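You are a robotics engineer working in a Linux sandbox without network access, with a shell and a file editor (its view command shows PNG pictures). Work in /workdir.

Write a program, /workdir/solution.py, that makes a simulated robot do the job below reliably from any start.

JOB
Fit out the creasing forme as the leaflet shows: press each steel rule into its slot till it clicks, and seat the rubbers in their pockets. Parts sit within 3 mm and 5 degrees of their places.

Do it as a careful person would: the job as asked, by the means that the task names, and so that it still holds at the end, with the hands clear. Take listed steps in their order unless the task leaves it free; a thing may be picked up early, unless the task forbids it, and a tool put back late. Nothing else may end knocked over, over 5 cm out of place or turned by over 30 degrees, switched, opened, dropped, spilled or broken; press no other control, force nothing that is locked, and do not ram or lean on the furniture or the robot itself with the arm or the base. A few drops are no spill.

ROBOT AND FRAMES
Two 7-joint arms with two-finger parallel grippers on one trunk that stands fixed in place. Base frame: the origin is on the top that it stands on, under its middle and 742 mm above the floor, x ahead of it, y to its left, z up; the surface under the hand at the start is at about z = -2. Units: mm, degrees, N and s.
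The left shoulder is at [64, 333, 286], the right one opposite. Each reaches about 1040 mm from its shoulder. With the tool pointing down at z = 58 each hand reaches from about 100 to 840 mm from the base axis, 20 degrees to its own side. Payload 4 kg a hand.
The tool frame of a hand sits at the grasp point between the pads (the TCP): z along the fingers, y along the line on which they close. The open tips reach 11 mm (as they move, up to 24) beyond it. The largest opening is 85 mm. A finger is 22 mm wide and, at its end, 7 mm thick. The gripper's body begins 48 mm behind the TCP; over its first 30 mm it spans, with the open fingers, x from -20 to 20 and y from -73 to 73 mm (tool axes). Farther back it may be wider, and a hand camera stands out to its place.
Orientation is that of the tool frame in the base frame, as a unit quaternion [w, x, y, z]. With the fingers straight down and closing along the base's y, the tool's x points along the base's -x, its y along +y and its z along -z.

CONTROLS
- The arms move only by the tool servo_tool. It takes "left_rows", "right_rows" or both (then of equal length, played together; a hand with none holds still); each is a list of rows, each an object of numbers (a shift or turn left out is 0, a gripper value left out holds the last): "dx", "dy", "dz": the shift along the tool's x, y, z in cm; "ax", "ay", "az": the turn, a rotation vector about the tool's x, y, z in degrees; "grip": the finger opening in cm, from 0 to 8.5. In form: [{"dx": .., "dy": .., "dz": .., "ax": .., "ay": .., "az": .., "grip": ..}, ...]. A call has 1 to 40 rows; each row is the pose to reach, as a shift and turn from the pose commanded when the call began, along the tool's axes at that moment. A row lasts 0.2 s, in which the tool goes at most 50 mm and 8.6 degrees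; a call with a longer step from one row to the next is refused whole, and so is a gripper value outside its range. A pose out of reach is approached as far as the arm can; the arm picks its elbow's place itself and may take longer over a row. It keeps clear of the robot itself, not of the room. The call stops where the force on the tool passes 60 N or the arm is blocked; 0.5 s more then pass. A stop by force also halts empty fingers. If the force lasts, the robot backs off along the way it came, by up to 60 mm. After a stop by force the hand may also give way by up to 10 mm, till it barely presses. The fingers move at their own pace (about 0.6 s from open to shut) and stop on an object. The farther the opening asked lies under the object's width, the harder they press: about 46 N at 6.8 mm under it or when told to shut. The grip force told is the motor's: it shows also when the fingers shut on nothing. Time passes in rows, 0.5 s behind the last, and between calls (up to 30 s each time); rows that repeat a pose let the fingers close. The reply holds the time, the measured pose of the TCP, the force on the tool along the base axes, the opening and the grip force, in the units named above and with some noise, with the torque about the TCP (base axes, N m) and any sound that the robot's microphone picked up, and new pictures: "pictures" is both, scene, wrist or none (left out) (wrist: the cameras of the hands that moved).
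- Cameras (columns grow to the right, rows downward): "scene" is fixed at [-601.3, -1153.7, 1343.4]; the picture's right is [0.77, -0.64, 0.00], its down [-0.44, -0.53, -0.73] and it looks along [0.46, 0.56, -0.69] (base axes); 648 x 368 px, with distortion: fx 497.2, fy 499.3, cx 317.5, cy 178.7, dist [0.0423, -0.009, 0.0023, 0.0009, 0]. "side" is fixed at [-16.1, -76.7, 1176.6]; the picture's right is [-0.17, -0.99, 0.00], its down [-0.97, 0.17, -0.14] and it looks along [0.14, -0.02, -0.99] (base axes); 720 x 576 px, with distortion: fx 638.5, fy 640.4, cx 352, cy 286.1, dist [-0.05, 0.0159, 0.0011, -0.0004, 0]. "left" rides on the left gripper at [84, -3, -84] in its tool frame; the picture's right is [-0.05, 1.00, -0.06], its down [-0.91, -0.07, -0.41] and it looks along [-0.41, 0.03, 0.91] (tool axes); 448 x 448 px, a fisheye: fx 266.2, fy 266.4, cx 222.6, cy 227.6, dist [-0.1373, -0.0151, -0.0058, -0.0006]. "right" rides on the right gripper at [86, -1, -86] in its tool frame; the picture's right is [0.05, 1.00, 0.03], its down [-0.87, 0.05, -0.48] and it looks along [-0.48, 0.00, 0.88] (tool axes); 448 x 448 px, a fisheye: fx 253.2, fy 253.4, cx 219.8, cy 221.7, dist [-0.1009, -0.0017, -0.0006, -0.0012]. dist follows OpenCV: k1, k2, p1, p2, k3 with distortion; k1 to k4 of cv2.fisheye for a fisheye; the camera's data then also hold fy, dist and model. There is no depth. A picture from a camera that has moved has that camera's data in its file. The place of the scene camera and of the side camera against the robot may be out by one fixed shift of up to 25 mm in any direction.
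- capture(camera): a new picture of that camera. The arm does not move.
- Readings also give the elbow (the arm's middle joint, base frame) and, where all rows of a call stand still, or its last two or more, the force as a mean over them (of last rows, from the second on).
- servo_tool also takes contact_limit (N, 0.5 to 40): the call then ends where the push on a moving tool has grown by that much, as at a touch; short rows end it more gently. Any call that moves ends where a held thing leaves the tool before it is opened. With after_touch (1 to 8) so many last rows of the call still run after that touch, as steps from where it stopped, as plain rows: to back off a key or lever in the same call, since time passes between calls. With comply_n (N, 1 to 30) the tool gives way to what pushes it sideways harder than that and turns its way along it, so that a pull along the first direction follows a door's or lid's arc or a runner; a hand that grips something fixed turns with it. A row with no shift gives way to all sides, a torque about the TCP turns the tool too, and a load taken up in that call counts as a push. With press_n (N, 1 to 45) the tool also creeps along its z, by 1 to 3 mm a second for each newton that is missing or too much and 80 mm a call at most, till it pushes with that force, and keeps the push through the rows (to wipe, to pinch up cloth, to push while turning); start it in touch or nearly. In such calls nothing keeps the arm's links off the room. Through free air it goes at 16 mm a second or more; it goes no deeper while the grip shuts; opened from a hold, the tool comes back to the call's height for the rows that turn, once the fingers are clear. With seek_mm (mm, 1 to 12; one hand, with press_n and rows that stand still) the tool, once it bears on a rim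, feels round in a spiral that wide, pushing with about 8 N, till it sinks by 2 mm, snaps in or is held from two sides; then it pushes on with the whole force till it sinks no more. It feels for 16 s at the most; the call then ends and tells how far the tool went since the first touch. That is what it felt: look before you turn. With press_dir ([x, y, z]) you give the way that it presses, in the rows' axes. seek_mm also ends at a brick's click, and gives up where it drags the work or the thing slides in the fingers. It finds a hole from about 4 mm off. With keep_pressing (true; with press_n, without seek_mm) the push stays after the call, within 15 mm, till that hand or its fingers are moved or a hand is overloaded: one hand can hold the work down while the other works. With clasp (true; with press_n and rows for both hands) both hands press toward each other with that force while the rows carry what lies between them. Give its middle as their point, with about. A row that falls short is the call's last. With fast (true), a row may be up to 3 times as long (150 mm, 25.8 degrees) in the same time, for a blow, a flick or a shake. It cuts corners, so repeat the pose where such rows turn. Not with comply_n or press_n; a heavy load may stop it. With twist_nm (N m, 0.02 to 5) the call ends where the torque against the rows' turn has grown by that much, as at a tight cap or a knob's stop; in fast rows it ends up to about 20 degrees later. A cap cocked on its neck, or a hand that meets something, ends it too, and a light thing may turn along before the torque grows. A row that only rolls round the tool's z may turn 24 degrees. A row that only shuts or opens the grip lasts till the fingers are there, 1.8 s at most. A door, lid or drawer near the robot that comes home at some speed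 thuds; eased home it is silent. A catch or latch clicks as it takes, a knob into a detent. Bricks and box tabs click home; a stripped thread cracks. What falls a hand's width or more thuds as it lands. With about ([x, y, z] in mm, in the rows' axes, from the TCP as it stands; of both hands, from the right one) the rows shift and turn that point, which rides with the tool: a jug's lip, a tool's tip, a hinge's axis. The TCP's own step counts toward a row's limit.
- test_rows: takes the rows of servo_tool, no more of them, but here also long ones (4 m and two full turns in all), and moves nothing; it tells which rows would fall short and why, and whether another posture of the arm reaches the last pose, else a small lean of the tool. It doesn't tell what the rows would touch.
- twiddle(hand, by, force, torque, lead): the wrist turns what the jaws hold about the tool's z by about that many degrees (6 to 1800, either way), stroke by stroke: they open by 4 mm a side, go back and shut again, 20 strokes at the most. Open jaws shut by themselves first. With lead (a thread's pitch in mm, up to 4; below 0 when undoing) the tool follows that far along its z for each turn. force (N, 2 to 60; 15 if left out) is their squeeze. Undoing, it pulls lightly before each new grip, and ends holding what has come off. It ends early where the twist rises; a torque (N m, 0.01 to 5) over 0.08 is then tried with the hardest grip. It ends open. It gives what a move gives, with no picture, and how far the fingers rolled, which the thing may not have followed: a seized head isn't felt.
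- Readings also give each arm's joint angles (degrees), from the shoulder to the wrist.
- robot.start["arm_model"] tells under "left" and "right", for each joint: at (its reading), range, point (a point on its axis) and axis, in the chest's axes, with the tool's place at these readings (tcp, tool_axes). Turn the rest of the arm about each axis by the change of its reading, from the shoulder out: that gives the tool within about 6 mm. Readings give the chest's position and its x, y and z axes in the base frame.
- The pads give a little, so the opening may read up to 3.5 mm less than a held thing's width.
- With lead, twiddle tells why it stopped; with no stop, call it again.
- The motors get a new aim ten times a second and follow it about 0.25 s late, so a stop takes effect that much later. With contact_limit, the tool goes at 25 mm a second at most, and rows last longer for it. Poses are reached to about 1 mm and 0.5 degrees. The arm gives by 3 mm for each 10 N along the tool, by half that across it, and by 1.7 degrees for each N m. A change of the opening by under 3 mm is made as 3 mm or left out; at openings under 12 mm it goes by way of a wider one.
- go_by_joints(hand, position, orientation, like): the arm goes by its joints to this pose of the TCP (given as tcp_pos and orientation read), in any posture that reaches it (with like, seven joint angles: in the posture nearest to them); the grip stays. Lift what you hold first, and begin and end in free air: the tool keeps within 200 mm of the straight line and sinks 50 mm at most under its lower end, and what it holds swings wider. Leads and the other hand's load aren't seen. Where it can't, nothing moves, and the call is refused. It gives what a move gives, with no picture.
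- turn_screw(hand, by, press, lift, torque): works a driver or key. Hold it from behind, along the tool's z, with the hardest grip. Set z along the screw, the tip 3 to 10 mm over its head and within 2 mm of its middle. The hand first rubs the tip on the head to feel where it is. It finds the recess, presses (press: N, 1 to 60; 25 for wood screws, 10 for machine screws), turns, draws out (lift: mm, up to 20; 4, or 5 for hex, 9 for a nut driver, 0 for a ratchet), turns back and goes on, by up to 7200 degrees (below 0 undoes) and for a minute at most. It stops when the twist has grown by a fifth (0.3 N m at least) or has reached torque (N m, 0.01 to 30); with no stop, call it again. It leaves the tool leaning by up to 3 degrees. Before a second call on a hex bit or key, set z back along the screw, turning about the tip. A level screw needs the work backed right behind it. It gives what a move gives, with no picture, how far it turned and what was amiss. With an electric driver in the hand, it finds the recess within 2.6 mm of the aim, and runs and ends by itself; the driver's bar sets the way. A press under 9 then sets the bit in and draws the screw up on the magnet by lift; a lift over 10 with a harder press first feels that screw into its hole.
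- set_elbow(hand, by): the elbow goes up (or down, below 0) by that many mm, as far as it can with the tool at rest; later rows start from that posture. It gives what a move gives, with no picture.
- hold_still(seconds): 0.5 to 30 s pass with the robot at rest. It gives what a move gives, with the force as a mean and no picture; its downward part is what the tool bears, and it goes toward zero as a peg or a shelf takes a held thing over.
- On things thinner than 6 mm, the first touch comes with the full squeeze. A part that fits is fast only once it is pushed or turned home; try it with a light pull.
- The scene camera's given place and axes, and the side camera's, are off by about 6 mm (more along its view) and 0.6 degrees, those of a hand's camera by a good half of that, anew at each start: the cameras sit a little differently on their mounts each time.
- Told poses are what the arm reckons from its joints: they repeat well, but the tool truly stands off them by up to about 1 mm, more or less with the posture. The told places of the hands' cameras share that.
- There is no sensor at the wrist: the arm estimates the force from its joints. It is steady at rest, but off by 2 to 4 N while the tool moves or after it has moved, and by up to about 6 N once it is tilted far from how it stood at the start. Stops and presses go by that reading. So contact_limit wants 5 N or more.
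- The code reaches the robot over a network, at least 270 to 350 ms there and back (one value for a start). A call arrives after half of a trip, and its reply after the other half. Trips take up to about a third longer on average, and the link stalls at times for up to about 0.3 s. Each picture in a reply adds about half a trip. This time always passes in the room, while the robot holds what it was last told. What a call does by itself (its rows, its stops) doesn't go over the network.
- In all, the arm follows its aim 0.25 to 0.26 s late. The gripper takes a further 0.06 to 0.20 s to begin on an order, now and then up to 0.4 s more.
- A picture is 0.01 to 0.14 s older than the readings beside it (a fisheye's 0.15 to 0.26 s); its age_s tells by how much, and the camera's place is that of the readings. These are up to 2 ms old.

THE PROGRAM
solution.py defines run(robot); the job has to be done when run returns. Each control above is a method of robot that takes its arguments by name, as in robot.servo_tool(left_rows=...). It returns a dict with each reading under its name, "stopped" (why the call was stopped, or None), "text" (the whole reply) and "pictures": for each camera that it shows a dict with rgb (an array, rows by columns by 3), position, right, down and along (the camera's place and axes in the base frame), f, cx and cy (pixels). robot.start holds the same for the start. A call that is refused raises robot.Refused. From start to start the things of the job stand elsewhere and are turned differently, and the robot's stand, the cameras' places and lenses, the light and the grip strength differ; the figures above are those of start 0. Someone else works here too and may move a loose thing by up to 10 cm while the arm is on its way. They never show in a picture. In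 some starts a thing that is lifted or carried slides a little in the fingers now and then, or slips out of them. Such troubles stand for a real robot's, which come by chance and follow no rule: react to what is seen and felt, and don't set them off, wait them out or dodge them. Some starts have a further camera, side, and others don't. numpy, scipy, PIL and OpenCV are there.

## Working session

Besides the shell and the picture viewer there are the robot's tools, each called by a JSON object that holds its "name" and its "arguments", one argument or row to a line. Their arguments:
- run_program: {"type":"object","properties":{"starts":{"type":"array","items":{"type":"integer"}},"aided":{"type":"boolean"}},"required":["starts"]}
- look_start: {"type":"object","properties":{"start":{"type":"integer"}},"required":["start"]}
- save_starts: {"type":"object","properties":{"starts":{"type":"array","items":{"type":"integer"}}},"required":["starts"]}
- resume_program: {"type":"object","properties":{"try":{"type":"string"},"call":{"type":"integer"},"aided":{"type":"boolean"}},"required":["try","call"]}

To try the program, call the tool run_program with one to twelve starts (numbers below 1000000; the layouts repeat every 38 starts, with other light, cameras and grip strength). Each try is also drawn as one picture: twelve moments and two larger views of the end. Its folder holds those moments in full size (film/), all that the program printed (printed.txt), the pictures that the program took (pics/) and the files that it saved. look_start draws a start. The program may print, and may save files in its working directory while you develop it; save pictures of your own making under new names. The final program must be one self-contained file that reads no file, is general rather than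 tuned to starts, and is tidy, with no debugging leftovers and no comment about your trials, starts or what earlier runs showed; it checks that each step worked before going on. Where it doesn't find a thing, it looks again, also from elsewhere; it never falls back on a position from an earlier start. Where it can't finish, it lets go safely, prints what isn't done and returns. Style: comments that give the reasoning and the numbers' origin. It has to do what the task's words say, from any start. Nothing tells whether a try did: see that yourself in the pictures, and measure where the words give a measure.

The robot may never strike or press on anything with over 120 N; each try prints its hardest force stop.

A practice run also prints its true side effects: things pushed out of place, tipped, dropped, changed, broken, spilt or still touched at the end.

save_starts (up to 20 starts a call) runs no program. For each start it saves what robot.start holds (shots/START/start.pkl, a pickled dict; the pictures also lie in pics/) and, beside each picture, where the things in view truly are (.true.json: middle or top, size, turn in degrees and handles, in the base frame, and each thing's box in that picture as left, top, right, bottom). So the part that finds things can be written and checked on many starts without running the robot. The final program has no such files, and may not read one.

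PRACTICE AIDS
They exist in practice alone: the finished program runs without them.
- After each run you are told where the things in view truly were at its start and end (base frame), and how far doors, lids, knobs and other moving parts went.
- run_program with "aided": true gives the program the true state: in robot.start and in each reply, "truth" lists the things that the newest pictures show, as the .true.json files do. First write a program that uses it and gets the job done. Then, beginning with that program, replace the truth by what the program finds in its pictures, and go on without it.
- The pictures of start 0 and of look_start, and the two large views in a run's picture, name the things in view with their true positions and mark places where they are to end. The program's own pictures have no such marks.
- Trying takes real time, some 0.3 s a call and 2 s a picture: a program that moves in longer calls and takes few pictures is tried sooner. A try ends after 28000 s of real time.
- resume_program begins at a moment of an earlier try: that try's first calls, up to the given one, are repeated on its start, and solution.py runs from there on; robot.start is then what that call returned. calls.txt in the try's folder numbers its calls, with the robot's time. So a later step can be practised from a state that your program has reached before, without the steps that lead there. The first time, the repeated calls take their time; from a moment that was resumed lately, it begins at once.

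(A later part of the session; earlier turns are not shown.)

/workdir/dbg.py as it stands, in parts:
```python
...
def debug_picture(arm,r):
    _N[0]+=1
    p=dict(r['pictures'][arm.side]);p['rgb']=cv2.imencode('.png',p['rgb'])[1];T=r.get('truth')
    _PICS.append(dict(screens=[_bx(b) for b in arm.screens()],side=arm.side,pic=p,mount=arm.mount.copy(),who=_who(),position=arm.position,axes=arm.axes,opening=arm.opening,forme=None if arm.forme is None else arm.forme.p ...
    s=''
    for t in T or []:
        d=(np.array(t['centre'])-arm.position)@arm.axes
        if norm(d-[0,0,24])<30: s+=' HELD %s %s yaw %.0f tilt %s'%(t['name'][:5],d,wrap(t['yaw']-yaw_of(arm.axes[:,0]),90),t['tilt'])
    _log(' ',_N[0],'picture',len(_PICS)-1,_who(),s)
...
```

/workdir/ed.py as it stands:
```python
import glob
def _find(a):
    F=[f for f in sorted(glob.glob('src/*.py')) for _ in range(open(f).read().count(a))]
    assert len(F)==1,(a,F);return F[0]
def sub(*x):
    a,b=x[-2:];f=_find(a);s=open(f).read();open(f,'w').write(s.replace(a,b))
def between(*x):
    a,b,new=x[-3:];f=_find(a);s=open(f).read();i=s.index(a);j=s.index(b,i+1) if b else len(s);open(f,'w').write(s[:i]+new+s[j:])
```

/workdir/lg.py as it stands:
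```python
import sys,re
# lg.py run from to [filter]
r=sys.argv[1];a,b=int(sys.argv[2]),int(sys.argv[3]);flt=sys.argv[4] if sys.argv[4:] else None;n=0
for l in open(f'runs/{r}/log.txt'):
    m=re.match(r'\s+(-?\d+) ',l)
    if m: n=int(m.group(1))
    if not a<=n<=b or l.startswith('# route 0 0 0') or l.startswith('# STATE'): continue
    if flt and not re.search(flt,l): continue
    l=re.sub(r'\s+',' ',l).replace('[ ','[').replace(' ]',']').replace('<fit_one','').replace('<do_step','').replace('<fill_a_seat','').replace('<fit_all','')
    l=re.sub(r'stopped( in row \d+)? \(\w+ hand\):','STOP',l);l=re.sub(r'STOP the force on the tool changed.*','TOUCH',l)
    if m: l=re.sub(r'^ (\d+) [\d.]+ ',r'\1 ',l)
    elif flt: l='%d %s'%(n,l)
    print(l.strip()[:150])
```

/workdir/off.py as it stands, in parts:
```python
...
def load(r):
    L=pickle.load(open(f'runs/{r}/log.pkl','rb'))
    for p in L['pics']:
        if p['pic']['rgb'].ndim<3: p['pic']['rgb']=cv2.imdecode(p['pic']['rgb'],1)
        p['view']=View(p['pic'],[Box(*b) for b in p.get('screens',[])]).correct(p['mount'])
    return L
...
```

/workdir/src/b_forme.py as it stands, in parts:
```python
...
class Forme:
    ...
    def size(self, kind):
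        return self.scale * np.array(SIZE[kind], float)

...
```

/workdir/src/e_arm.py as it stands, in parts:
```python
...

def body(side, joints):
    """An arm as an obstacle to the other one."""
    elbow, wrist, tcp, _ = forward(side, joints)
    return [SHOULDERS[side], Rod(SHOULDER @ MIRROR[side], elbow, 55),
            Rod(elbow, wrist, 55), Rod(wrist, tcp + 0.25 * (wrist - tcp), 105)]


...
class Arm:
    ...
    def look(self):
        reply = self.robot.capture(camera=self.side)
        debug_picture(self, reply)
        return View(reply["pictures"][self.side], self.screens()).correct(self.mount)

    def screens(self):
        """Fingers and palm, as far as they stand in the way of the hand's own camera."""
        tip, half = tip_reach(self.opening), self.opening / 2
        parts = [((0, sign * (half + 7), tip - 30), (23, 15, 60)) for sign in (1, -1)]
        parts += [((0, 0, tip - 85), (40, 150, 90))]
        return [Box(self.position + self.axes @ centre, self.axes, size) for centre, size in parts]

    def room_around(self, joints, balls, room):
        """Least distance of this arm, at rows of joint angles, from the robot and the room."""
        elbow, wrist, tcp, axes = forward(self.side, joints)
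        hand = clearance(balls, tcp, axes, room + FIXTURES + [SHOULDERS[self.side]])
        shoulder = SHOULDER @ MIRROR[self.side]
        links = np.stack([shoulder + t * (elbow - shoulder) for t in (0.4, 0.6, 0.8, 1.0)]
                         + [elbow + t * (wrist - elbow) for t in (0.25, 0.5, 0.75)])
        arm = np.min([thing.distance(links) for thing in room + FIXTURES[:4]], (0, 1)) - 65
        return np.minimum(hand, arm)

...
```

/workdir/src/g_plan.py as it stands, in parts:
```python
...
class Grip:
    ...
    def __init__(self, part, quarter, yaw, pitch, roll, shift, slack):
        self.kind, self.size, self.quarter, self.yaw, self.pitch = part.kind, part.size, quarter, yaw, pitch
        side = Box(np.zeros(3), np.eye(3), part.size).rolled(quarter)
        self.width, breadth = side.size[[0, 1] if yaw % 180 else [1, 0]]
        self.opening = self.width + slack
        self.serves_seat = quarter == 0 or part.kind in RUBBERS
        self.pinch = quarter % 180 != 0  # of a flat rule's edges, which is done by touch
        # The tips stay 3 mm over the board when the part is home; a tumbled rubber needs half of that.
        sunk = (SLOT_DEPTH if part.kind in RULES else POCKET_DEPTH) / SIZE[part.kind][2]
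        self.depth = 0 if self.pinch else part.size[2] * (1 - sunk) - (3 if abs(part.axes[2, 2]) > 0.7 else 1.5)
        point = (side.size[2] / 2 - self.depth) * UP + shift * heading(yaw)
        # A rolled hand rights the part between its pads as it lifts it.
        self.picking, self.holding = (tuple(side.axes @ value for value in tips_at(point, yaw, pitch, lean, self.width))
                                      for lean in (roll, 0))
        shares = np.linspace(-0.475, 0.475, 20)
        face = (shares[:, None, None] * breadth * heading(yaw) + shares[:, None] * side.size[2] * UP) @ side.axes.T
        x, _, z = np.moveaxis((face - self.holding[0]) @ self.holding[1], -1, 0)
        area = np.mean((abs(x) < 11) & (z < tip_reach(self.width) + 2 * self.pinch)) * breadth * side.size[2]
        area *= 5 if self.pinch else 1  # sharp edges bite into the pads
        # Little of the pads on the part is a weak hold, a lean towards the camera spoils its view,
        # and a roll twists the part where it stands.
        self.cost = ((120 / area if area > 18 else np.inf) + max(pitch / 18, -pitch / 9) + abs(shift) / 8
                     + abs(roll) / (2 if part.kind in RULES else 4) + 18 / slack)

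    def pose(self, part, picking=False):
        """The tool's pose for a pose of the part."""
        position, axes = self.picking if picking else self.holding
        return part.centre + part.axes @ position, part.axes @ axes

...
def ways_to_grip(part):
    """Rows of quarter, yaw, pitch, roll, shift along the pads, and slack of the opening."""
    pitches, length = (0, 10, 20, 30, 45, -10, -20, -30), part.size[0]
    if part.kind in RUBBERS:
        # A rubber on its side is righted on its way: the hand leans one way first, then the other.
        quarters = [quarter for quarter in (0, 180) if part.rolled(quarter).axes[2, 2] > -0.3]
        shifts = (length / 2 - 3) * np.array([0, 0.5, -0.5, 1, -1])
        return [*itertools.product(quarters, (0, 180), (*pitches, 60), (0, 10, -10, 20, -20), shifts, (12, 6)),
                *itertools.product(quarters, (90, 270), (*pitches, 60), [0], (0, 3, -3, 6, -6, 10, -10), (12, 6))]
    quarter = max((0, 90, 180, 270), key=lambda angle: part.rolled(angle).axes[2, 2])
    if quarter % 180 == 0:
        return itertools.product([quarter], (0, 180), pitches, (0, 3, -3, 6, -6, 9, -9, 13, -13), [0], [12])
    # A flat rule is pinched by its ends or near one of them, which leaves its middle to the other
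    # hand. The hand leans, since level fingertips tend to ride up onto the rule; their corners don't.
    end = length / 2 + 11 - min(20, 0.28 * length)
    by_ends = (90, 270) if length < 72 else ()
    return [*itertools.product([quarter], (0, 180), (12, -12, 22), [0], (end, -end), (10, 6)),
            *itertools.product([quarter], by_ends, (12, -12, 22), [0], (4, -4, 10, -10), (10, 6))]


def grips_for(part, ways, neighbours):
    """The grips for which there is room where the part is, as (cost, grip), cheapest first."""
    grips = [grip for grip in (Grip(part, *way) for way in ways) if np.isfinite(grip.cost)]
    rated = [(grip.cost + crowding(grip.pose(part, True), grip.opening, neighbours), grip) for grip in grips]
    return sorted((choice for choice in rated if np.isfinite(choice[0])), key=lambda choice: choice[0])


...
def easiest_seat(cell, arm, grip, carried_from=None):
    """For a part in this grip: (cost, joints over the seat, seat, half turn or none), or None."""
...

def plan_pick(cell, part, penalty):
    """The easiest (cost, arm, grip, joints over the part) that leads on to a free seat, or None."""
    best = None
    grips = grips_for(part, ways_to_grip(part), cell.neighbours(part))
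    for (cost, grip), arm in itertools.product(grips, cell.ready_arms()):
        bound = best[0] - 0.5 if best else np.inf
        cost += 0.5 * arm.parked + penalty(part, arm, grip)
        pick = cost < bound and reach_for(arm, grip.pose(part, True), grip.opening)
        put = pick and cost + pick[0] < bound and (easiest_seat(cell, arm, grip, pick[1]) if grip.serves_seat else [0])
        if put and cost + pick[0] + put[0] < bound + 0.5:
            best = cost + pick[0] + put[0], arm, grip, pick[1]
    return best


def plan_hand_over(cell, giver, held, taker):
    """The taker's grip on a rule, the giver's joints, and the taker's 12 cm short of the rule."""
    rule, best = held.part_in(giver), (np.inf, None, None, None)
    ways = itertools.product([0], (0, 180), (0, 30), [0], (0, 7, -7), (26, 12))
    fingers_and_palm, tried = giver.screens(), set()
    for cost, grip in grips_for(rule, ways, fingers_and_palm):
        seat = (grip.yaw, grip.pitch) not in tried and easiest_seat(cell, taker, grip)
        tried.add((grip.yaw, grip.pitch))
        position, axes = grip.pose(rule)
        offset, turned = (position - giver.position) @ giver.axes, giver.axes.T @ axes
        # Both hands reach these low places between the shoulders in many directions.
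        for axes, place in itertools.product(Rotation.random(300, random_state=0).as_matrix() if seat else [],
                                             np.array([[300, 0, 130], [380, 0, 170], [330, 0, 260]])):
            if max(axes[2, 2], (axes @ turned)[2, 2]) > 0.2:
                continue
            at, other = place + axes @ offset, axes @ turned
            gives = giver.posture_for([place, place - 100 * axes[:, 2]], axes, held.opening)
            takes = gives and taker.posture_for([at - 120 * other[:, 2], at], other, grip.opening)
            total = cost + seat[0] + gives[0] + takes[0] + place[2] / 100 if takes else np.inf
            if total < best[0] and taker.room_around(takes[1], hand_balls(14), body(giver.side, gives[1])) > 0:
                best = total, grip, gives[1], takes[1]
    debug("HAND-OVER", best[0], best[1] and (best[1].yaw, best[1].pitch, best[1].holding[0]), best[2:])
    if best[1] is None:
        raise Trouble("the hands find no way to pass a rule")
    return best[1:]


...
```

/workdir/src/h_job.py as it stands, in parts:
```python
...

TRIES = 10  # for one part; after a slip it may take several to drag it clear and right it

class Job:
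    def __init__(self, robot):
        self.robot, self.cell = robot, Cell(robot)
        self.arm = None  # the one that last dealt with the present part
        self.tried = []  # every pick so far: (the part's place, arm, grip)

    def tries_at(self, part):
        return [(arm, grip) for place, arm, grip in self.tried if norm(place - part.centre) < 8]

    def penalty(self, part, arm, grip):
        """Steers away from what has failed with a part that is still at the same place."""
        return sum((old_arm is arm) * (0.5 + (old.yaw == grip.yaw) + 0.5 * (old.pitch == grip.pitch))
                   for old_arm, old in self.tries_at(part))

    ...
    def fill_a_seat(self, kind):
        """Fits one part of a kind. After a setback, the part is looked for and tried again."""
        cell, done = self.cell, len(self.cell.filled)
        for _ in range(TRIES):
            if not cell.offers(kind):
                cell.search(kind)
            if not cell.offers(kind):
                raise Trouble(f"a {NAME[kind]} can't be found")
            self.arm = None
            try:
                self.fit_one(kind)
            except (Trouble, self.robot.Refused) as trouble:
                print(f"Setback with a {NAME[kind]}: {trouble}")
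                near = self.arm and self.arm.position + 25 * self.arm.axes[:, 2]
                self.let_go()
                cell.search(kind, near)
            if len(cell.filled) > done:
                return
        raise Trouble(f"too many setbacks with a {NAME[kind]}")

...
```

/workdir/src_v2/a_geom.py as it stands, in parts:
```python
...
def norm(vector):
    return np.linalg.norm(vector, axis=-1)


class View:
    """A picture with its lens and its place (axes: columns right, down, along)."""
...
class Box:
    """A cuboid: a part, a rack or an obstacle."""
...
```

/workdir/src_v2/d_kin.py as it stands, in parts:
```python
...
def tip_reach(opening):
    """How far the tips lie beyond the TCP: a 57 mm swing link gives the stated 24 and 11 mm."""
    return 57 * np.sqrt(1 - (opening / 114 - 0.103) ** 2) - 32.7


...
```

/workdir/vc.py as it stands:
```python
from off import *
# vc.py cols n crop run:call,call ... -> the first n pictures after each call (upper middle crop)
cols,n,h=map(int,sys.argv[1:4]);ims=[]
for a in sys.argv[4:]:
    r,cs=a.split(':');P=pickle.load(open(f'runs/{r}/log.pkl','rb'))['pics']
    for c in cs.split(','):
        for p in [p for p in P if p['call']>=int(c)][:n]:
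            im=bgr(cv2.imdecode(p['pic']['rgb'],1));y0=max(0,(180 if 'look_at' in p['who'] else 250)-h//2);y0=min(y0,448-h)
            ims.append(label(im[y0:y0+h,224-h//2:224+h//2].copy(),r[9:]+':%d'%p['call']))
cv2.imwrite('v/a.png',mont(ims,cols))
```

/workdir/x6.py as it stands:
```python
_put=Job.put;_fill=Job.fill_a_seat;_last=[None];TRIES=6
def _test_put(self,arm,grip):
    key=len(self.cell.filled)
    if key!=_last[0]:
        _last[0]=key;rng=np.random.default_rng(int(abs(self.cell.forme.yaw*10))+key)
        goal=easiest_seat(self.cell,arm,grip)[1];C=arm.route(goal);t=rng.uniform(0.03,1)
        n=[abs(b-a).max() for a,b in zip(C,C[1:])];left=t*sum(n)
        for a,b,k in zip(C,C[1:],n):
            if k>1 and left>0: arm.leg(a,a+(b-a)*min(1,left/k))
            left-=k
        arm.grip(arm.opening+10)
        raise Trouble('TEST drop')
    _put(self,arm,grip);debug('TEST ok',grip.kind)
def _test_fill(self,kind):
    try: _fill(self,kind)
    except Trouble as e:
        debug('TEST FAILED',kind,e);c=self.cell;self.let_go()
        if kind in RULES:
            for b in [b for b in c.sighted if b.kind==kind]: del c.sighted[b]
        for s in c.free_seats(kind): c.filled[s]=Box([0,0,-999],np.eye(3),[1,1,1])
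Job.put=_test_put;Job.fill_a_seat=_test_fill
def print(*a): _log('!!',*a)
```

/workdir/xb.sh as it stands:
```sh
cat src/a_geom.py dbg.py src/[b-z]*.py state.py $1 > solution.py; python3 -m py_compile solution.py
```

{"name": "resume_program", "arguments": {
  "try": "024_start11",
  "call": 108,
  "aided": true
}}

```text
start 11: the program crashed; ended at 1039 s after 457 calls; force stops 0; side effects: forme leaflet is still touched; picture: runs/025_start11/film.png
truly, at the start (base frame, mm): ejection rubber middle [343.0, 268.0, 7.0], turned 87.0 degrees; ejection rubber middle [219.0, -310.0, 7.0], turned 67.0 degrees; ejection rubber middle [496.0, 365.0, 7.0], turned -41.0 degrees; ejection rubber middle [496.0, -235.0, 7.0], turned 56.0 degrees; ejection rubber middle [180.0, 53.0, 7.0], turned 126.0 degrees; ejection rubber middle [265.0, 473.0, 7.0], turned -152.0 degrees; long creasing rule middle [299.0, 409.0, 17.0], turned 92.0 degrees; long creasing rule middle [300.0, 376.0, 17.0], turned 92.0 degrees; long creasing rule middle [300.0, 344.0, 17.0], turned 92.0 degrees; long creasing rule middle [301.0, 311.0, 17.0], turned 92.0 degrees; medium creasing rule middle [302.0, -177.0, 17.0], turned 87.0 degrees; medium creasing rule middle [336.0, -179.0, 17.0], turned 87.0 degrees; medium creasing rule middle [371.0, -181.0, 17.0], turned 87.0 degrees; medium creasing rule middle [405.0, -182.0, 17.0], turned 87.0 degrees; short creasing rule middle [298.0, -260.0, 17.0], turned 87.0 degrees; short creasing rule middle [332.0, -261.0, 17.0], turned 87.0 degrees
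truly, at the end (base frame, mm): ejection rubber middle [343.0, 268.0, 7.0], turned 87.0 degrees; ejection rubber middle [219.0, -310.0, 7.0], turned 67.0 degrees; ejection rubber middle [496.0, 365.0, 7.0], turned -41.0 degrees; ejection rubber middle [496.0, -235.0, 7.0], turned 56.0 degrees; ejection rubber middle [180.0, 53.0, 7.0], turned 126.0 degrees; ejection rubber middle [265.0, 473.0, 7.0], turned -152.0 degrees; long creasing rule middle [299.0, 409.0, 17.0], turned 91.0 degrees; long creasing rule middle [340.0, 17.0, 16.0], turned -92.0 degrees; long creasing rule middle [441.0, 109.0, 17.0], turned -148.0 degrees; long creasing rule middle [342.0, 86.0, 16.0], turned -92.0 degrees; medium creasing rule middle [302.0, -177.0, 17.0], turned 87.0 degrees; medium creasing rule middle [336.0, -179.0, 17.0], turned 87.0 degrees; medium creasing rule middle [371.0, -181.0, 17.0], turned 87.0 degrees; medium creasing rule middle [405.0, -182.0, 17.0], turned 87.0 degrees; short creasing rule middle [298.0, -260.0, 17.0], turned 87.0 degrees; short creasing rule middle [332.0, -261.0, 17.0], turned 87.0 degrees
Traceback (most recent call last):
  File "solution.py", line 1818, in run
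    a.move(pos+60*UP,ax);a.settle(pos+5*UP,ax);a.touch(pos-6*UP,ax);z=a.position[2];ext=tip_reach(w)-tip_reach(w+slack)
                         ~~~~~~~~^^^^^^^^^^^^^
  File "solution.py", line 963, in settle
    raise Trouble("the arm falls short of a pose")
<run_path>.Trouble: the arm falls short of a pose
```

```bash
cd /workdir && r=$(ls runs | tail -1); echo $r; grep RESULT runs/$r/log.txt | cut -c10- | sort -n -k1,1 -k2,2 -k3,3
```

```text
025_start11
1.5 0 0 -22 gap 0.0 touch -0.2 rise -0.1 2.2 3.6 False False 2.7
1.5 0 0 -33 gap -0.5 touch -0.3 rise 0.4 1.5 2.7 False False 3.2
1.5 0 10 -22 gap 0.0 touch -0.5 rise 0.3 8.1 2.0 False False 2.8
1.5 0 10 -33 gap -0.5 touch -0.3 rise 0.1 8.9 11.0 True False 2.8
1.5 6 0 -22 gap -0.5 touch -0.4 rise 0.0 2.1 3.3 False False 3.2
1.5 6 10 -22 gap -0.5 touch -0.3 rise 0.2 7.7 0.7 False False 0.0
1.5 12 0 -22 gap -0.5 touch -0.4 rise 0.0 1.6 3.3 False False 3.8
1.5 12 0 -33 gap -0.5 touch -0.1 rise -0.1 1.6 3.3 False False 3.2
1.5 12 10 -22 gap -0.5 touch -0.0 rise -0.4 8.4 2.1 False False 2.7
1.5 12 10 -33 gap -0.5 touch -0.4 rise 0.2 7.4 0.5 False False 3.0
1.5 25 0 -33 gap -0.5 touch -0.3 rise 0.1 2.5 3.4 False False 3.0
3 0 0 -22 gap -0.5 touch -0.3 rise 0.1 2.0 3.1 True True 19.9
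3 0 0 -33 gap -0.5 touch -0.2 rise -0.2 2.5 5.8 True True 20.9
3 0 10 -22 gap -0.5 touch 0.0 rise -0.3 8.2 9.1 True True 20.9
3 0 10 -33 gap -0.5 touch -0.3 rise 0.2 7.4 9.5 True False 0.1
3 6 0 -22 gap -0.5 touch -0.5 rise 0.3 1.7 3.5 True True 17.4
3 6 0 -33 gap -0.8 touch -0.3 rise 0.2 2.0 4.4 True True 20.9
3 6 10 -22 gap 0.0 touch -0.2 rise -0.1 7.6 6.6 True True 21.2
3 6 10 -33 gap -0.5 touch -0.2 rise -0.2 8.0 10.8 True True 20.2
3 12 0 -22 gap -0.5 touch -0.3 rise 0.0 1.9 3.8 True True 17.5
3 12 0 -33 gap -0.5 touch -0.3 rise -0.1 2.1 4.5 True True 17.3
3 12 10 -22 gap -0.5 touch -0.4 rise 0.1 7.5 8.8 True True 21.2
3 12 10 -33 gap -0.5 touch -0.4 rise 0.1 8.0 9.2 True True 21.0
3 25 0 -22 gap -0.5 touch -0.2 rise 0.0 0.9 2.7 True True 16.9
3 25 10 -22 gap -0.5 touch -0.4 rise 0.3 7.4 9.7 True True 19.1
4.5 0 0 -22 gap -0.5 touch -0.4 rise 0.1 2.0 4.8 True True 21.1
4.5 0 10 -22 gap -0.5 touch -0.4 rise 0.3 8.1 10.0 True True 18.4
4.5 0 10 -33 gap -0.5 touch -0.1 rise 0.0 8.5 9.8 True True 20.3
4.5 6 0 -22 gap -0.5 touch -0.4 rise 0.1 1.6 2.9 True True 17.3
4.5 6 0 -33 gap -0.5 touch -0.5 rise 0.2 3.0 4.1 True True 16.7
4.5 6 10 -22 gap -0.5 touch -0.3 rise 0.0 8.3 9.3 True True 20.0
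4.5 12 0 -22 gap -0.5 touch -0.1 rise 0.0 1.1 3.4 True True 21.2
4.5 12 10 -22 gap -0.5 touch -0.3 rise 0.0 8.3 9.4 True False 0.0
4.5 12 10 -33 gap -0.5 touch -0.1 rise -0.1 7.4 8.9 True True 20.8
4.5 25 0 -22 gap -0.5 touch -0.2 rise -0.2 1.8 3.4 True True 21.3
4.5 25 0 -33 gap -0.5 touch -0.5 rise 0.4 1.6 3.4 True True 20.6
4.5 25 10 -22 gap -0.5 touch -0.3 rise 0.1 8.3 10.2 True True 20.2
```

```bash
cd /workdir && python3 lg.py 024_start11 108 310 "PLAN|touch<take|grip<take.*(STOP|g 1)" | cut -c1-125; python3 lg.py 025_start11 0 22 | cut -c1-120; cat > t1.py <<'EOF'
from off import *
L=load('024_start11')
for p in L['pics']:
    if p['call']>108 and p['who'].startswith('take'):
        print(p['call'],[(t['centre'],t['yaw'],t['tilt'],t['size']) for t in p['truth'] if t['name'].startswith('long') and t['tilt']>30])
EOF
python3 t1.py
```

```text
108 # PLAN long left [397.93 116.89 18.06] [-0. 1. -0.] 270 0 12 [-39.21 26.77 -0.] 32.37611639141217
114 l move<touch<take [436.4 106.7 42.] y164.9 t12 g 32.8 0 F [0 0 2] TOUCH
115 l grip<take [436.4 106.6 44.1] y164.9 t12 g 18.0 0 F [0 0 1] STOP the held thing left the tool; the comman
128 # PLAN long right [396.97 121.18 18.06] [0. 1. -0.] 270 0 12 [-39.21 26.77 -0.] 32.37611639141217
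140 r move<touch<take [434.2 108. 41.6] y158.9 t12 g 32.8 0 F [-1 -1 0] TOUCH
141 r grip<take [434.1 108.6 43.6] y158.8 t12 g 18.0 0 F [1 -2 0] STOP the held thing left the tool; the comma
156 # PLAN long left [395.86 119.89 18.06] [-0. 1. -0.] 270 180 12 [39.21 26.77 -0.] 32.37611639141217
162 l move<touch<take [359.8 136.2 42.1] y-24.7 t12 g 32.5 0 F [-1 2 2] TOUCH
163 l grip<take [361.2 136. 44.1] y-24.7 t12 g 17.7 0 F [0 1 3] STOP the held thing left the tool; the comman
171 # PLAN long right [397.48 115.96 18.06] [-0. 1. 0.] 270 180 12 [39.21 26.77 -0.] 32.37611639141217
182 r move<touch<take [359.2 130.7 41.4] y-19.9 t12 g 32.0 0 F [-1 -1 -1] TOUCH
183 r grip<take [359.4 131.7 43.8] y-19.9 t12 g 18.9 1 F [-1 -1 0] STOP the held thing left the tool; the comma
193 # PLAN long right [396.72 116.15 18.02] [-0. 1. 0.] 270 0 12 [-39.11 26.77 -0.] 32.32556167879595
201 r move<touch<take [435. 106. 41.4] y164.5 t12 g 32.5 0 F [-3 -1 -1] TOUCH
202 r grip<take [435.3 106. 44.] y164.4 t12 g 16.0 0 F [-2 0 -1] STOP the held thing left the tool; the comma
217 # PLAN long left [397.02 115.14 18.06] [0. 1. -0.] 270 0 12 [-39.21 26.77 -0.] 32.37611639141217
224 l move<touch<take [434.8 101.5 41.9] y162.5 t12 g 32.5 0 F [0 0 2] TOUCH
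225 l grip<take [435.2 100.7 43.9] y162.5 t12 g 18.9 0 F [0 0 1] STOP the held thing left the tool; the comman
241 # PLAN long left [395.48 111.76 18.06] [-0. 1. 0.] 270 180 12 [39.21 26.77 -0.] 32.37611639141217
248 l move<touch<take [359. 127.5 41.7] y-23.4 t12 g 32.8 0 F [1 0 2] TOUCH
249 l grip<take [359.7 126.6 44.1] y-23.3 t12 g 17.7 0 F [0 0 3] STOP the held thing left the tool; the comman
258 # PLAN long right [396.29 110.5 18.06] [-0. 1. -0.] 270 0 12 [-39.21 26.77 -0.] 32.37611639141217
268 r move<touch<take [433.2 99.6 41.4] y162.4 t12 g 32.0 0 F [0 -2 -1] TOUCH
269 r grip<take [433.4 100.2 44.] y162.5 t12 g 18.9 0 F [0 -3 -1] STOP the held thing left the tool; the comma
284 # PLAN long left [394.76 108.83 18.06] [0. 1. 0.] 270 0 12 [-39.21 26.77 -0.] 32.37611639141217
290 l move<touch<take [431.9 94.8 42.] y160.2 t12 g 32.8 0 F [-1 0 1] TOUCH
291 l grip<take [431.8 94.2 44.3] y160.2 t12 g 17.7 0 F [-1 1 2] STOP the held thing left the tool; the comman
0 r __init__<__init__<__init__ [156.9 -713.1 453.] y-75.7 t0 g 0.0 29 F [1 -1 -2]
1 l grip [372. 22.1 87.1] y100.4 t45 g 32.8 0 F [-1 0 1]
# route 0 0.06 0 -10.402018900023222
2 l go_by_joints<leg<travel [429.2 112.4 120.9] y165.2 t1 g 32.8 0 F [1 1 1]
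3 l go_by_joints<leg<travel [422.1 110.1 100.4] y164.8 t0 g 32.8 0 F [0 0 1]
4 l grip [422.1 110.6 100.5] y164.8 t0 g 32.8 0 F [0 0 1]
5 picture 0
# plate [397.88 117.28 19.02 165.06 0. -0.] 0.7573919
6 l move [421.8 111.1 101.4] y164.8 t6 g 32.8 0 F [0 0 1]
7 l move<settle [421.3 111.1 46.5] y164.9 t6 g 32.8 0 F [0 0 1]
8 l move<touch [421.2 111.2 41.1] y164.9 t6 g 32.8 0 F [-1 0 2] TOUCH
9 l grip [422. 111.3 41.8] y164.9 t6 g 21.9 3 F [0 0 3]
10 l move [420.6 110.7 54.8] y165.4 t6 g 21.9 3 F [0 0 1]
11 l move [421. 111.8 81.5] y164.8 t6 g 21.9 3 F [0 0 1]
# RESULT 1.5 6 0 -22 gap -0.5 touch -0.4 rise 0.0 2.1 3.3 False False 3.2
12 l move [420.8 111.2 101.2] y164.9 t0 g 21.9 3 F [-1 0 0]
13 l grip [420.9 111. 101.4] y164.9 t0 g 32.8 0 F [-1 0 0]
14 picture 1
# plate [412.52 103.92 18.98 165.52 0. -0.] 0.76798654
15 l move [433.7 98.9 100.6] y165.5 t0 g 32.8 0 F [0 0 0]
16 l move<settle [433.2 98.2 44.8] y165.4 t0 g 32.8 0 F [0 0 1]
17 l move<touch [433.4 98.1 40.5] y165.4 t0 g 32.8 0 F [0 1 2] TOUCH
18 l bear [433.4 98. 40.4] y165.4 t0 g 32.8 0 F [-3 1 8]
19 l grip [434.5 98.2 40.9] y165.4 t0 g 21.9 17 F [0 2 9]
20 l bear [434.6 98.6 41.] y165.3 t0 g 21.9 21 F [0 -1 4]
21 l move [433. 98.9 52.8] y165.3 t0 g 21.9 21 F [-1 0 0]
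22 l move [433.9 98.3 81.6] y165.8 t0 g 21.9 21 F [-1 -1 0]
# RESULT 3 0 10 -22 gap -0.5 touch 0.0 rise -0.3 8.2 9.1 True True 20.9
112 [([397.0, 118.0, 17.0], -131.0, 90, [2.0, 88.0, 22.0])]
138 [([397.0, 121.0, 17.0], -131.0, 90, [2.0, 88.0, 22.0])]
160 [([396.0, 120.0, 17.0], -136.0, 90, [2.0, 88.0, 22.0])]
180 [([397.0, 117.0, 17.0], -133.0, 90, [2.0, 88.0, 22.0])]
199 [([397.0, 116.0, 17.0], -129.0, 90, [2.0, 88.0, 22.0])]
221 [([397.0, 115.0, 17.0], -131.0, 90, [2.0, 88.0, 22.0])]
246 [([395.0, 112.0, 17.0], -143.0, 90, [2.0, 88.0, 22.0])]
266 [([396.0, 111.0, 17.0], -136.0, 90, [2.0, 88.0, 22.0])]
288 [([395.0, 109.0, 17.0], -142.0, 90, [2.0, 88.0, 22.0])]
```

```bash
cd /workdir && python3 lg.py 024_start8 250 470 "PLAN|HAND|!!|^# plate|^# edge" | cut -c1-125 | head -32; cat t_ho.py; python3 vc.py 4 1 300 024_start8:278,290,318,338
```

```text
252 !! Setback with a short rule: the arm was stopped on its way
265 # plate [339.64 177.16 -0.57 92.1 0.28 0.47] 0.58130074
265 # PLAN short right [339.63 177.15 -1.26] [-0. 1. 0.] 270 270 12 [-0. 25.35 0.28] 49.67797991184646
269 # plate [338.81 175.69 0.03 92.95 0. -0.] 0.6885328
274 # HAND-OVER 6.03344579448768 (0, 0, array([0. , 0. , 25.94])) (array([19.49, 30.42, -19.2 , 113.56, -27.68, 41.47, 43.52]
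276 !! Setback with a short rule: the arm was stopped on its way
287 # plate [296.45 38.02 16.72 136.32 1.07 1.53] 0.7234022
287 # PLAN short right [296.44 37.99 16.6] [0. 1. 0.] 270 0 12 [15.7 26.77 -0.] 33.11242329865056
292 # plate [296.29 38.68 17.89 136.51 0. -0.] 0.67854786
297 # HAND-OVER inf None (None, None)
297 !! Setback with a short rule: the hands find no way to pass a rule
310 # plate [296.47 36.79 16.85 133.22 -0.43 -0.13] 0.7258995
310 # PLAN short left [296.47 36.8 16.6] [0. -1. -0.] 90 0 12 [15.7 -26.77 0.] 33.11242329865056
319 # plate [296.18 36.13 17.59 133.37 0. -0.] 0.76640576
324 # HAND-OVER inf None (None, None)
324 !! Setback with a short rule: the hands find no way to pass a rule
334 # plate [295.54 37.28 17. 133.93 -0.85 1.91] 0.72336817
334 # PLAN short left [295.51 37.27 16.59] [-0. 1. 0.] 270 180 -12 [15.7 26.77 -0.] 33.10557873103765
338 # plate [295.82 37.27 17.59 134.94 0. -0.] 0.8023815
343 # HAND-OVER inf None (None, None)
343 !! Setback with a short rule: the hands find no way to pass a rule
353 # plate [295.61 37.62 16.84 134.39 1.16 0.62] 0.7807489
353 # PLAN short right [295.62 37.6 16.59] [-0. 1. -0.] 270 180 -12 [15.7 26.77 -0.] 33.10557873103765
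359 # plate [295.38 38.37 17.88 134.86 0. -0.] 0.81616485
364 # HAND-OVER inf None (None, None)
364 !! Setback with a short rule: the hands find no way to pass a rule
377 # plate [295.99 37.69 17. 133.92 -0.49 3.73] 0.70782787
377 # PLAN short right [295.94 37.65 16.6] [-0. -1. 0.] 90 0 12 [15.7 -26.77 0.] 33.11242329865056
382 # plate [295.64 37.86 17.89 134.2 0. -0.] 0.70441556
387 # HAND-OVER inf None (None, None)
387 !! Setback with a short rule: the hands find no way to pass a rule
400 # plate [296.22 36.91 16.51 132.36 -0.2 -0.23] 0.7162881
from off import *
import off
off.debug=off.debug_reply=lambda *a:None
L=load('018_start7')
class R: start=L['start']
c=Cell(R);debug_restore(c,L['states'][44])
for k in RULES:
    p=Box([400,-300,c.forme.table+1],turn([90,0,0]),c.forme.size(k),k)
    G=grips_for(p,ways_to_grip(p),c.tall_things()[-1:])
    for cost,g in G:
        if g.opening-g.width<8 or g.yaw in (180,): continue
        a=c.arms['right'];a.position,a.axes=g.pose(p)
        t=time.time()
        try: h=plan_hand_over(c,a,g,c.arms['left']);s=(h[0].yaw,h[0].pitch,h[0].holding[0])
        except Trouble as e: s=e
        print(k,'%.1f'%cost,g.yaw,g.pitch,g.holding[0],s,'%.1fs'%(time.time()-t))
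```

View /workdir/v/a.png

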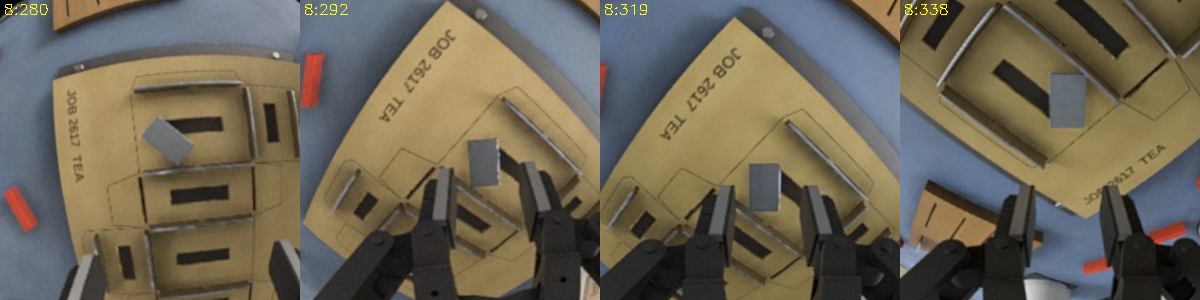

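```bash
cd /workdir && cat > p3.py <<'EOF'
from ed import *
between('''    # A flat rule is pinched by its ends or near''','def grips_for','''    # A flat rule is pinched by its ends or near one of them, which leaves its middle to the other
    # hand. The hand leans so that one corner of each pad is lowest, 10 mm from the pad's middle.
    # That corner has to meet the rule's edge: if it is beyond the rule, the pad rides up onto it.
    corners = [(yaw, sign * (length / 2 - inset)) for yaw in (0, 180) for sign in (1, -1) for inset in (5, 11, 18)]
    corners += [(yaw, corner) for yaw in (90, 270) for corner in (6, 0, -6) if length < 72]
    return [(quarter, yaw, pitch, 0, corner + 10 * np.sign(pitch), slack)
            for yaw, corner in corners for pitch in (8, -8, 20) for slack in (10, 6)]


''')
sub('''        area = np.mean((abs(x) < 11) & (z < tip_reach(self.width) + 2 * self.pinch)) * breadth * side.size[2]
        area *= 5 if self.pinch else 1  # sharp edges bite into the pads
''','''        area = np.mean((abs(x) < 11) & (z < tip_reach(self.width))) * breadth * side.size[2]
        area *= 8 if self.pinch else 1  # sharp edges bite into the pads
''')
sub('''+ abs(shift) / 8
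''','''+ abs(shift) / (20 if self.pinch else 8)
''')
between('''    def screens(self):
        """Fingers''','    def room_around','')
sub('''View(reply["pictures"][self.side], self.screens())''','''View(reply["pictures"][self.side], hand_boxes(self.position, self.axes, self.opening))''')
sub('''def body(side, joints):''','''def hand_boxes(position, axes, opening):
    """Fingers and palm, as they stand in the way of the hand's own camera or of the other hand."""
    tip, half = tip_reach(opening), opening / 2
    parts = [((0, sign * (half + 7), tip - 30), (23, 15, 60)) for sign in (1, -1)]
    parts += [((0, 0, tip - 85), (40, 150, 90))]
    return [Box(position + axes @ centre, axes, size) for centre, size in parts]


def body(side, joints):''')
sub('''def plan_pick(''','''def counter_grips(rule, held):
    """The grips on a rule's top edge that one hand's fingers leave to the other hand."""
    ways = itertools.product([0], (0, 180), (0, 30), [0], (0, 6, -6, 12, -12), (26, 12))
    return grips_for(rule, ways, hand_boxes(*held.pose(rule), held.width))


def plan_pick(''')
sub('''        put = pick and cost + pick[0] < bound and (easiest_seat(cell, arm, grip, pick[1]) if grip.serves_seat else [0])
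''','''        if not pick or cost + pick[0] >= bound:
            continue
        put = easiest_seat(cell, arm, grip, pick[1]) if grip.serves_seat else next(iter(counter_grips(part, grip)), None)
''')
sub('''    ways = itertools.product([0], (0, 180), (0, 30), [0], (0, 7, -7), (26, 12))
    fingers_and_palm, tried = giver.screens(), set()
    for cost, grip in grips_for(rule, ways, fingers_and_palm):
''','''    tried = set()
    for cost, grip in counter_grips(rule, held):
''')
sub('''        return sum((old_arm is arm) * (0.5 + (old.yaw == grip.yaw) + 0.5 * (old.pitch == grip.pitch))
''','''        return sum(0.5 * (old_arm is arm) + 0.7 * (old.yaw == grip.yaw) + 0.7 * (old.pitch == grip.pitch)
''')
sub('norm(place - part.centre) < 8]','norm(place - part.centre) < 12]')
sub('''# every pick so far: (the part's place, arm, grip)''','''# every pick for the present seat: (the part's place, arm, grip)''')
sub('''        cell, done = self.cell, len(self.cell.filled)
''','''        cell, done, self.tried = self.cell, len(self.cell.filled), []
''')
sub('TRIES = 10 ','TRIES = 15 ')
EOF
python3 p3.py; sed -i 's/arm.screens()/hand_boxes(arm.position,arm.axes,arm.opening)/' dbg.py; sed -i "s/L=load('018_start7')/L=load('024_start8')/; s/L\['states'\]\[44\]/L['states'][min(L['states'])]/; s/if g.opening-g.width<8 or g.yaw in (180,)/if g.opening-g.width<8 or g.yaw in (180,)/; s/s=(h\[0\].yaw,h\[0\].pitch,h\[0\].holding\[0\])/s='%.1f'%counter_grips(p,g)[0][0],h[0].pitch,int(h[0].holding[0][0]),int(h[0].opening)/; s/g.holding\[0\],s,/g.holding[0].round(),s,/; s/s=e/s='NO'/" t_ho.py; python3 t_ho.py | paste - - | cut -c1-170
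```

```text
(no output)
```

```bash
cd /workdir && python3 - <<'EOF'
from ed import *
sub('(z < tip_reach(self.width))) * breadth','(z < tip_reach(self.width) + 2 * self.pinch)) * breadth')
EOF
python3 t_ho.py | paste - - | cut -c1-170
```

```text
long 4.3 0 8 [-21.  26.  -0.] ('4.9', 30, 18, 27) 1.0s	long 4.3 0 8 [-28.  26.  -0.] ('3.1', 0, 12, 27) 2.9s
long 4.7 0 -8 [21. 26. -0.] ('4.9', 30, -18, 27) 1.0s	long 4.8 0 -8 [28. 26. -0.] ('3.1', 30, -12, 27) 2.9s
long 4.8 0 8 [-34.  26.  -0.] ('2.3', 0, 6, 27) 2.9s	long 5.2 0 8 [35. 26. -0.] ('2.9', 30, -6, 27) 3.1s
long 5.3 0 -8 [34. 26. -0.] ('2.3', 30, -6, 27) 3.0s	long 5.6 0 -8 [-35.  26.  -0.] ('2.9', 30, 6, 27) 3.1s
long 5.8 0 8 [42. 26. -0.] ('2.1', 0, -6, 27) 3.1s	long 6.2 0 -8 [-42.  26.  -0.] ('2.1', 0, 6, 27) 3.1s
long 6.6 0 20 [-23.  27.  -0.] ('3.1', 0, 12, 27) 2.8s	long 6.8 0 8 [48. 26. -0.] ('1.5', 0, 0, 27) 3.1s
long 7.2 0 20 [-30.  27.  -0.] ('2.2', 0, 6, 27) 2.9s	long 7.3 0 -8 [-48.  26.  -0.] ('1.5', 0, 0, 27) 3.1s
long 7.5 0 20 [39. 27. -0.] ('3.2', 30, -6, 27) 3.3s	long 8.0 0 20 [45. 27. -0.] ('2.5', 30, -6, 27) 3.2s
long 10.0 0 20 [-36.  27.  -0.] ('1.6', 0, 0, 27) 2.8s	long 10.3 0 20 [32. 27. -0.] ('3.5', 30, -6, 27) 1.2s
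medium 3.5 90 8 [ 0. 20. -2.] ('1.4', 0, 0, 27) 4.1s	medium 3.5 270 8 [-0. 20.  2.] ('1.4', 0, 0, 27) 3.7s
medium 3.7 0 8 [-14.  26.  -0.] NO 0.0s	medium 3.7 0 8 [-7. 26. -0.] NO 0.0s
medium 3.9 90 8 [ 0. 20. -8.] ('1.4', 0, 0, 27) 4.3s	medium 3.9 270 8 [-0. 20.  8.] ('1.4', 0, 0, 27) 3.9s
medium 4.0 90 -8 [-0. 20.  2.] ('1.4', 0, 0, 27) 3.6s	medium 4.0 270 -8 [ 0. 20. -2.] ('1.4', 0, 0, 27) 4.5s
medium 4.0 0 8 [-20.  26.  -0.] ('5.0', 30, 18, 27) 1.0s	medium 4.1 0 -8 [14. 26. -0.] NO 0.0s
medium 4.2 0 -8 [ 7. 26. -0.] NO 0.0s	medium 4.3 90 -8 [-0. 20.  8.] ('1.4', 0, 0, 27) 3.6s
medium 4.3 270 -8 [ 0. 20. -8.] ('1.4', 0, 0, 27) 4.4s	medium 4.4 0 8 [21. 26. -0.] ('5.0', 30, -18, 27) 1.1s
medium 4.4 0 -8 [20. 26. -0.] ('5.0', 30, -18, 27) 1.0s	medium 4.7 90 8 [  0.  20. -14.] ('1.4', 0, 0, 27) 4.3s
medium 4.7 270 8 [-0. 20. 14.] ('1.4', 0, 0, 27) 3.8s	medium 4.7 0 8 [28. 26. -0.] ('3.4', 30, -6, 27) 1.1s
medium 4.8 0 -8 [-21.  26.  -0.] ('5.0', 30, 18, 27) 1.1s	medium 5.1 90 -8 [-0. 20. 14.] ('1.4', 0, 0, 27) 3.7s
medium 5.1 270 -8 [  0.  20. -14.] ('1.4', 0, 0, 27) 4.5s	medium 5.1 0 -8 [-28.  26.  -0.] ('3.4', 30, 6, 27) 1.1s
medium 5.4 0 20 [-16.  27.  -0.] NO 0.0s	medium 5.5 0 8 [34. 26. -0.] ('3.1', 30, -6, 27) 3.1s
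medium 5.6 0 20 [-22.  27.  -0.] ('3.2', 0, 12, 27) 2.9s	medium 5.7 0 20 [-9. 27. -0.] NO 0.0s
medium 5.8 90 20 [ 0. 22. -0.] ('2.0', 0, 0, 27) 4.5s	medium 5.8 270 20 [-0. 22.  0.] ('1.4', 0, 0, 27) 3.0s
medium 5.9 0 -8 [-34.  26.  -0.] ('3.1', 30, 6, 27) 3.0s	medium 5.9 90 20 [ 0. 22. -6.] ('1.6', 0, 0, 27) 4.5s
medium 5.9 270 20 [-0. 22.  6.] ('1.4', 0, 0, 27) 3.1s	medium 6.4 0 20 [25. 27. -0.] ('4.2', 30, -12, 27) 1.2s
medium 6.5 0 20 [18. 27. -0.] ('5.0', 30, -18, 27) 1.2s	medium 7.1 90 20 [  0.  22. -12.] ('1.4', 0, 0, 27) 4.5s
medium 7.1 270 20 [-0. 22. 12.] ('1.4', 0, 0, 27) 3.2s	medium 7.6 0 20 [31. 27. -0.] ('3.4', 30, -6, 27) 1.2s
short 3.3 0 8 [-2. 26. -0.] NO 0.0s	short 3.4 0 8 [-8. 26. -0.] NO 0.0s
short 3.5 90 8 [ 0. 25. -1.] ('1.2', 0, 0, 27) 4.2s	short 3.5 270 8 [-0. 25.  1.] ('1.2', 0, 0, 27) 3.7s
short 3.7 0 -8 [ 2. 26. -0.] NO 0.0s	short 3.7 0 8 [ 5. 26. -0.] NO 0.0s
short 3.9 90 8 [ 0. 25. -7.] ('1.2', 0, 0, 27) 4.1s	short 3.9 270 8 [-0. 25.  7.] ('1.2', 0, 0, 27) 3.6s
short 3.9 0 -8 [ 8. 26. -0.] NO 0.0s	short 4.0 90 -8 [-0. 25.  1.] ('1.2', 0, 0, 27) 3.5s
short 4.0 270 -8 [ 0. 25. -1.] ('1.2', 0, 0, 27) 4.5s	short 4.0 0 8 [ 9. 26. -0.] NO 0.0s
short 4.2 0 -8 [-5. 26. -0.] NO 0.0s	short 4.2 0 8 [16. 26. -0.] ('5.0', 30, -18, 27) 1.1s
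short 4.3 90 -8 [-0. 25.  7.] ('1.2', 0, 0, 27) 3.5s	short 4.3 270 -8 [ 0. 25. -7.] ('1.2', 0, 0, 27) 4.4s
short 4.4 0 -8 [-9. 26. -0.] NO 0.0s	short 4.6 0 -8 [-16.  26.  -0.] ('5.0', 30, 18, 27) 1.1s
short 4.7 90 8 [  0.  25. -13.] ('1.2', 0, 0, 27) 4.1s	short 4.7 270 8 [-0. 25. 13.] ('1.3', 0, 0, 27) 2.0s
short 5.0 0 8 [22. 26. -0.] ('4.2', 30, -12, 27) 1.1s	short 5.1 90 -8 [-0. 25. 13.] ('1.3', 0, 0, 27) 1.8s
short 5.1 270 -8 [  0.  25. -13.] ('1.2', 0, 0, 27) 4.4s	short 5.4 0 -8 [-22.  26.  -0.] ('4.2', 30, 12, 27) 1.1s
short 5.6 0 20 [ 3. 27. -0.] NO 0.0s	short 5.8 90 20 [-0. 26.  1.] ('1.8', 0, 0, 27) 4.7s
short 5.8 270 20 [ 0. 26. -1.] ('1.2', 0, 0, 27) 3.2s	short 5.8 0 20 [ 6. 27. -0.] NO 0.0s
short 5.9 90 20 [ 0. 26. -5.] ('1.5', 0, 0, 27) 4.8s	short 5.9 270 20 [-0. 26.  5.] ('1.2', 0, 0, 27) 3.2s
short 6.1 0 20 [-4. 27. -0.] NO 0.0s	short 6.3 0 20 [-10.  27.  -0.] NO 0.0s
short 7.1 90 20 [  0.  26. -11.] ('1.2', 0, 0, 27) 4.7s	short 7.1 270 20 [-0. 26. 11.] ('1.2', 0, 0, 27) 1.6s
short 7.2 0 20 [13. 27. -0.] ('6.0', 30, -18, 13) 1.2s	short 9.2 0 20 [19. 27. -0.] ('5.0', 30, -18, 27) 1.2s
```

```bash
cd /workdir && python3 lg.py 024_start3 452 490 | grep -v "go_by_joints\|route" | cut -c1-135; sed -i 's/TRIES=6/TRIES=12/; s/easiest_seat(self.cell,arm,grip)/easiest_seat(self.cell,arm,grip,arm.joints)/' x6.py
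```

```text
453 picture 59 look_at<look_round<inspect_rubbers
# INSPECT (0, 84, 0) 0.9265175718849841 [0.37 0.91 -1.06] [-0.78 -0.14 0.09]
# SEATED [0.37 0.91 -1.06] 0.09073800280784311
# INSPECT (0, -36, 0) 0.9337349397590361 [-0.44 -0.27 -1.4] [0.54 -0.7 0.17]
# SEATED [-0.44 -0.27 -1.4] 0.16883770091968112
# INSPECT (0, -96, 0) 0.9313725490196079 [-0.48 -1.41 -1.01] [-1.48 -0.51 -0.12]
# SEATED [-0.48 -1.41 -1.01] 0.11335907814820458
# INSPECT (0, 24, 0) 0.9223300970873787 [0.35 -0.37 -0.57] [-1.67 0.49 -0.25]
# SEATED [0.35 -0.37 -0.57] 0.25691773929769457
# PLAN green left [475.04 -179.09 1.71] [0. 0. 1.] 0 180 0 [0. 0. 22.01] 24.684670302050144
454 l grip<take [401.4 136.6 107.2] y-117.5 t45 g 24.3 0 F [-2 -4 0]
458 picture 60 take
# SEEN [1.61 0.77 0.] -1.49006035547513 1.0 -0.07597972495984316
459 l move<settle<take [476.6 -178.1 42.8] y-132.2 t0 g 24.3 0 F [1 -1 1]
460 l move<settle<take [476.5 -178.3 23.8] y-132.2 t0 g 24.3 0 F [-1 -1 1]
461 l grip<take [476.5 -178.4 24.1] y-132.2 t0 g 8.8 0 F [-1 -1 1]
!! Setback with a green rubber: the fingers missed a part
462 l move<back_off<let_go [476.5 -178. 101.2] y-132.2 t0 g 8.8 0 F [1 -1 0]
469 r grip<look_at<look_round [477.1 -237.7 105.7] y90.1 t15 g 85.1 0 F [1 -1 1]
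470 picture 61 look_at<look_round<look_for_rubber
472 picture 62 look_at<look_round<look_for_rubber
477 picture 63 look_at<look_round<look_for_rubber
# fallen rubber [416.01 -219.35 1.26] [0.01 -0.01 1.] 0.8876404494382022
479 picture 64 look_at<look_round<look_for_rubber
482 picture 65 look_at<look_round<look_for_rubber
488 picture 66 look_at<look_round<look_for_rubber
# fallen rubber [416.33 -219.05 1.41] [0. 0.01 1.] 0.9120879120879121
# PLAN green right [416.33 -219.05 1.71] [-0. -0. 1.] 0 0 10 [-3.54 0. 23.55] 24.684670302050144
489 r grip<take [354.7 -139.6 63.] y-52.5 t45 g 25.3 0 F [1 -1 0]
```

```bash
cd /workdir && sh xb.sh x6.py
```

```text
(no output)
```

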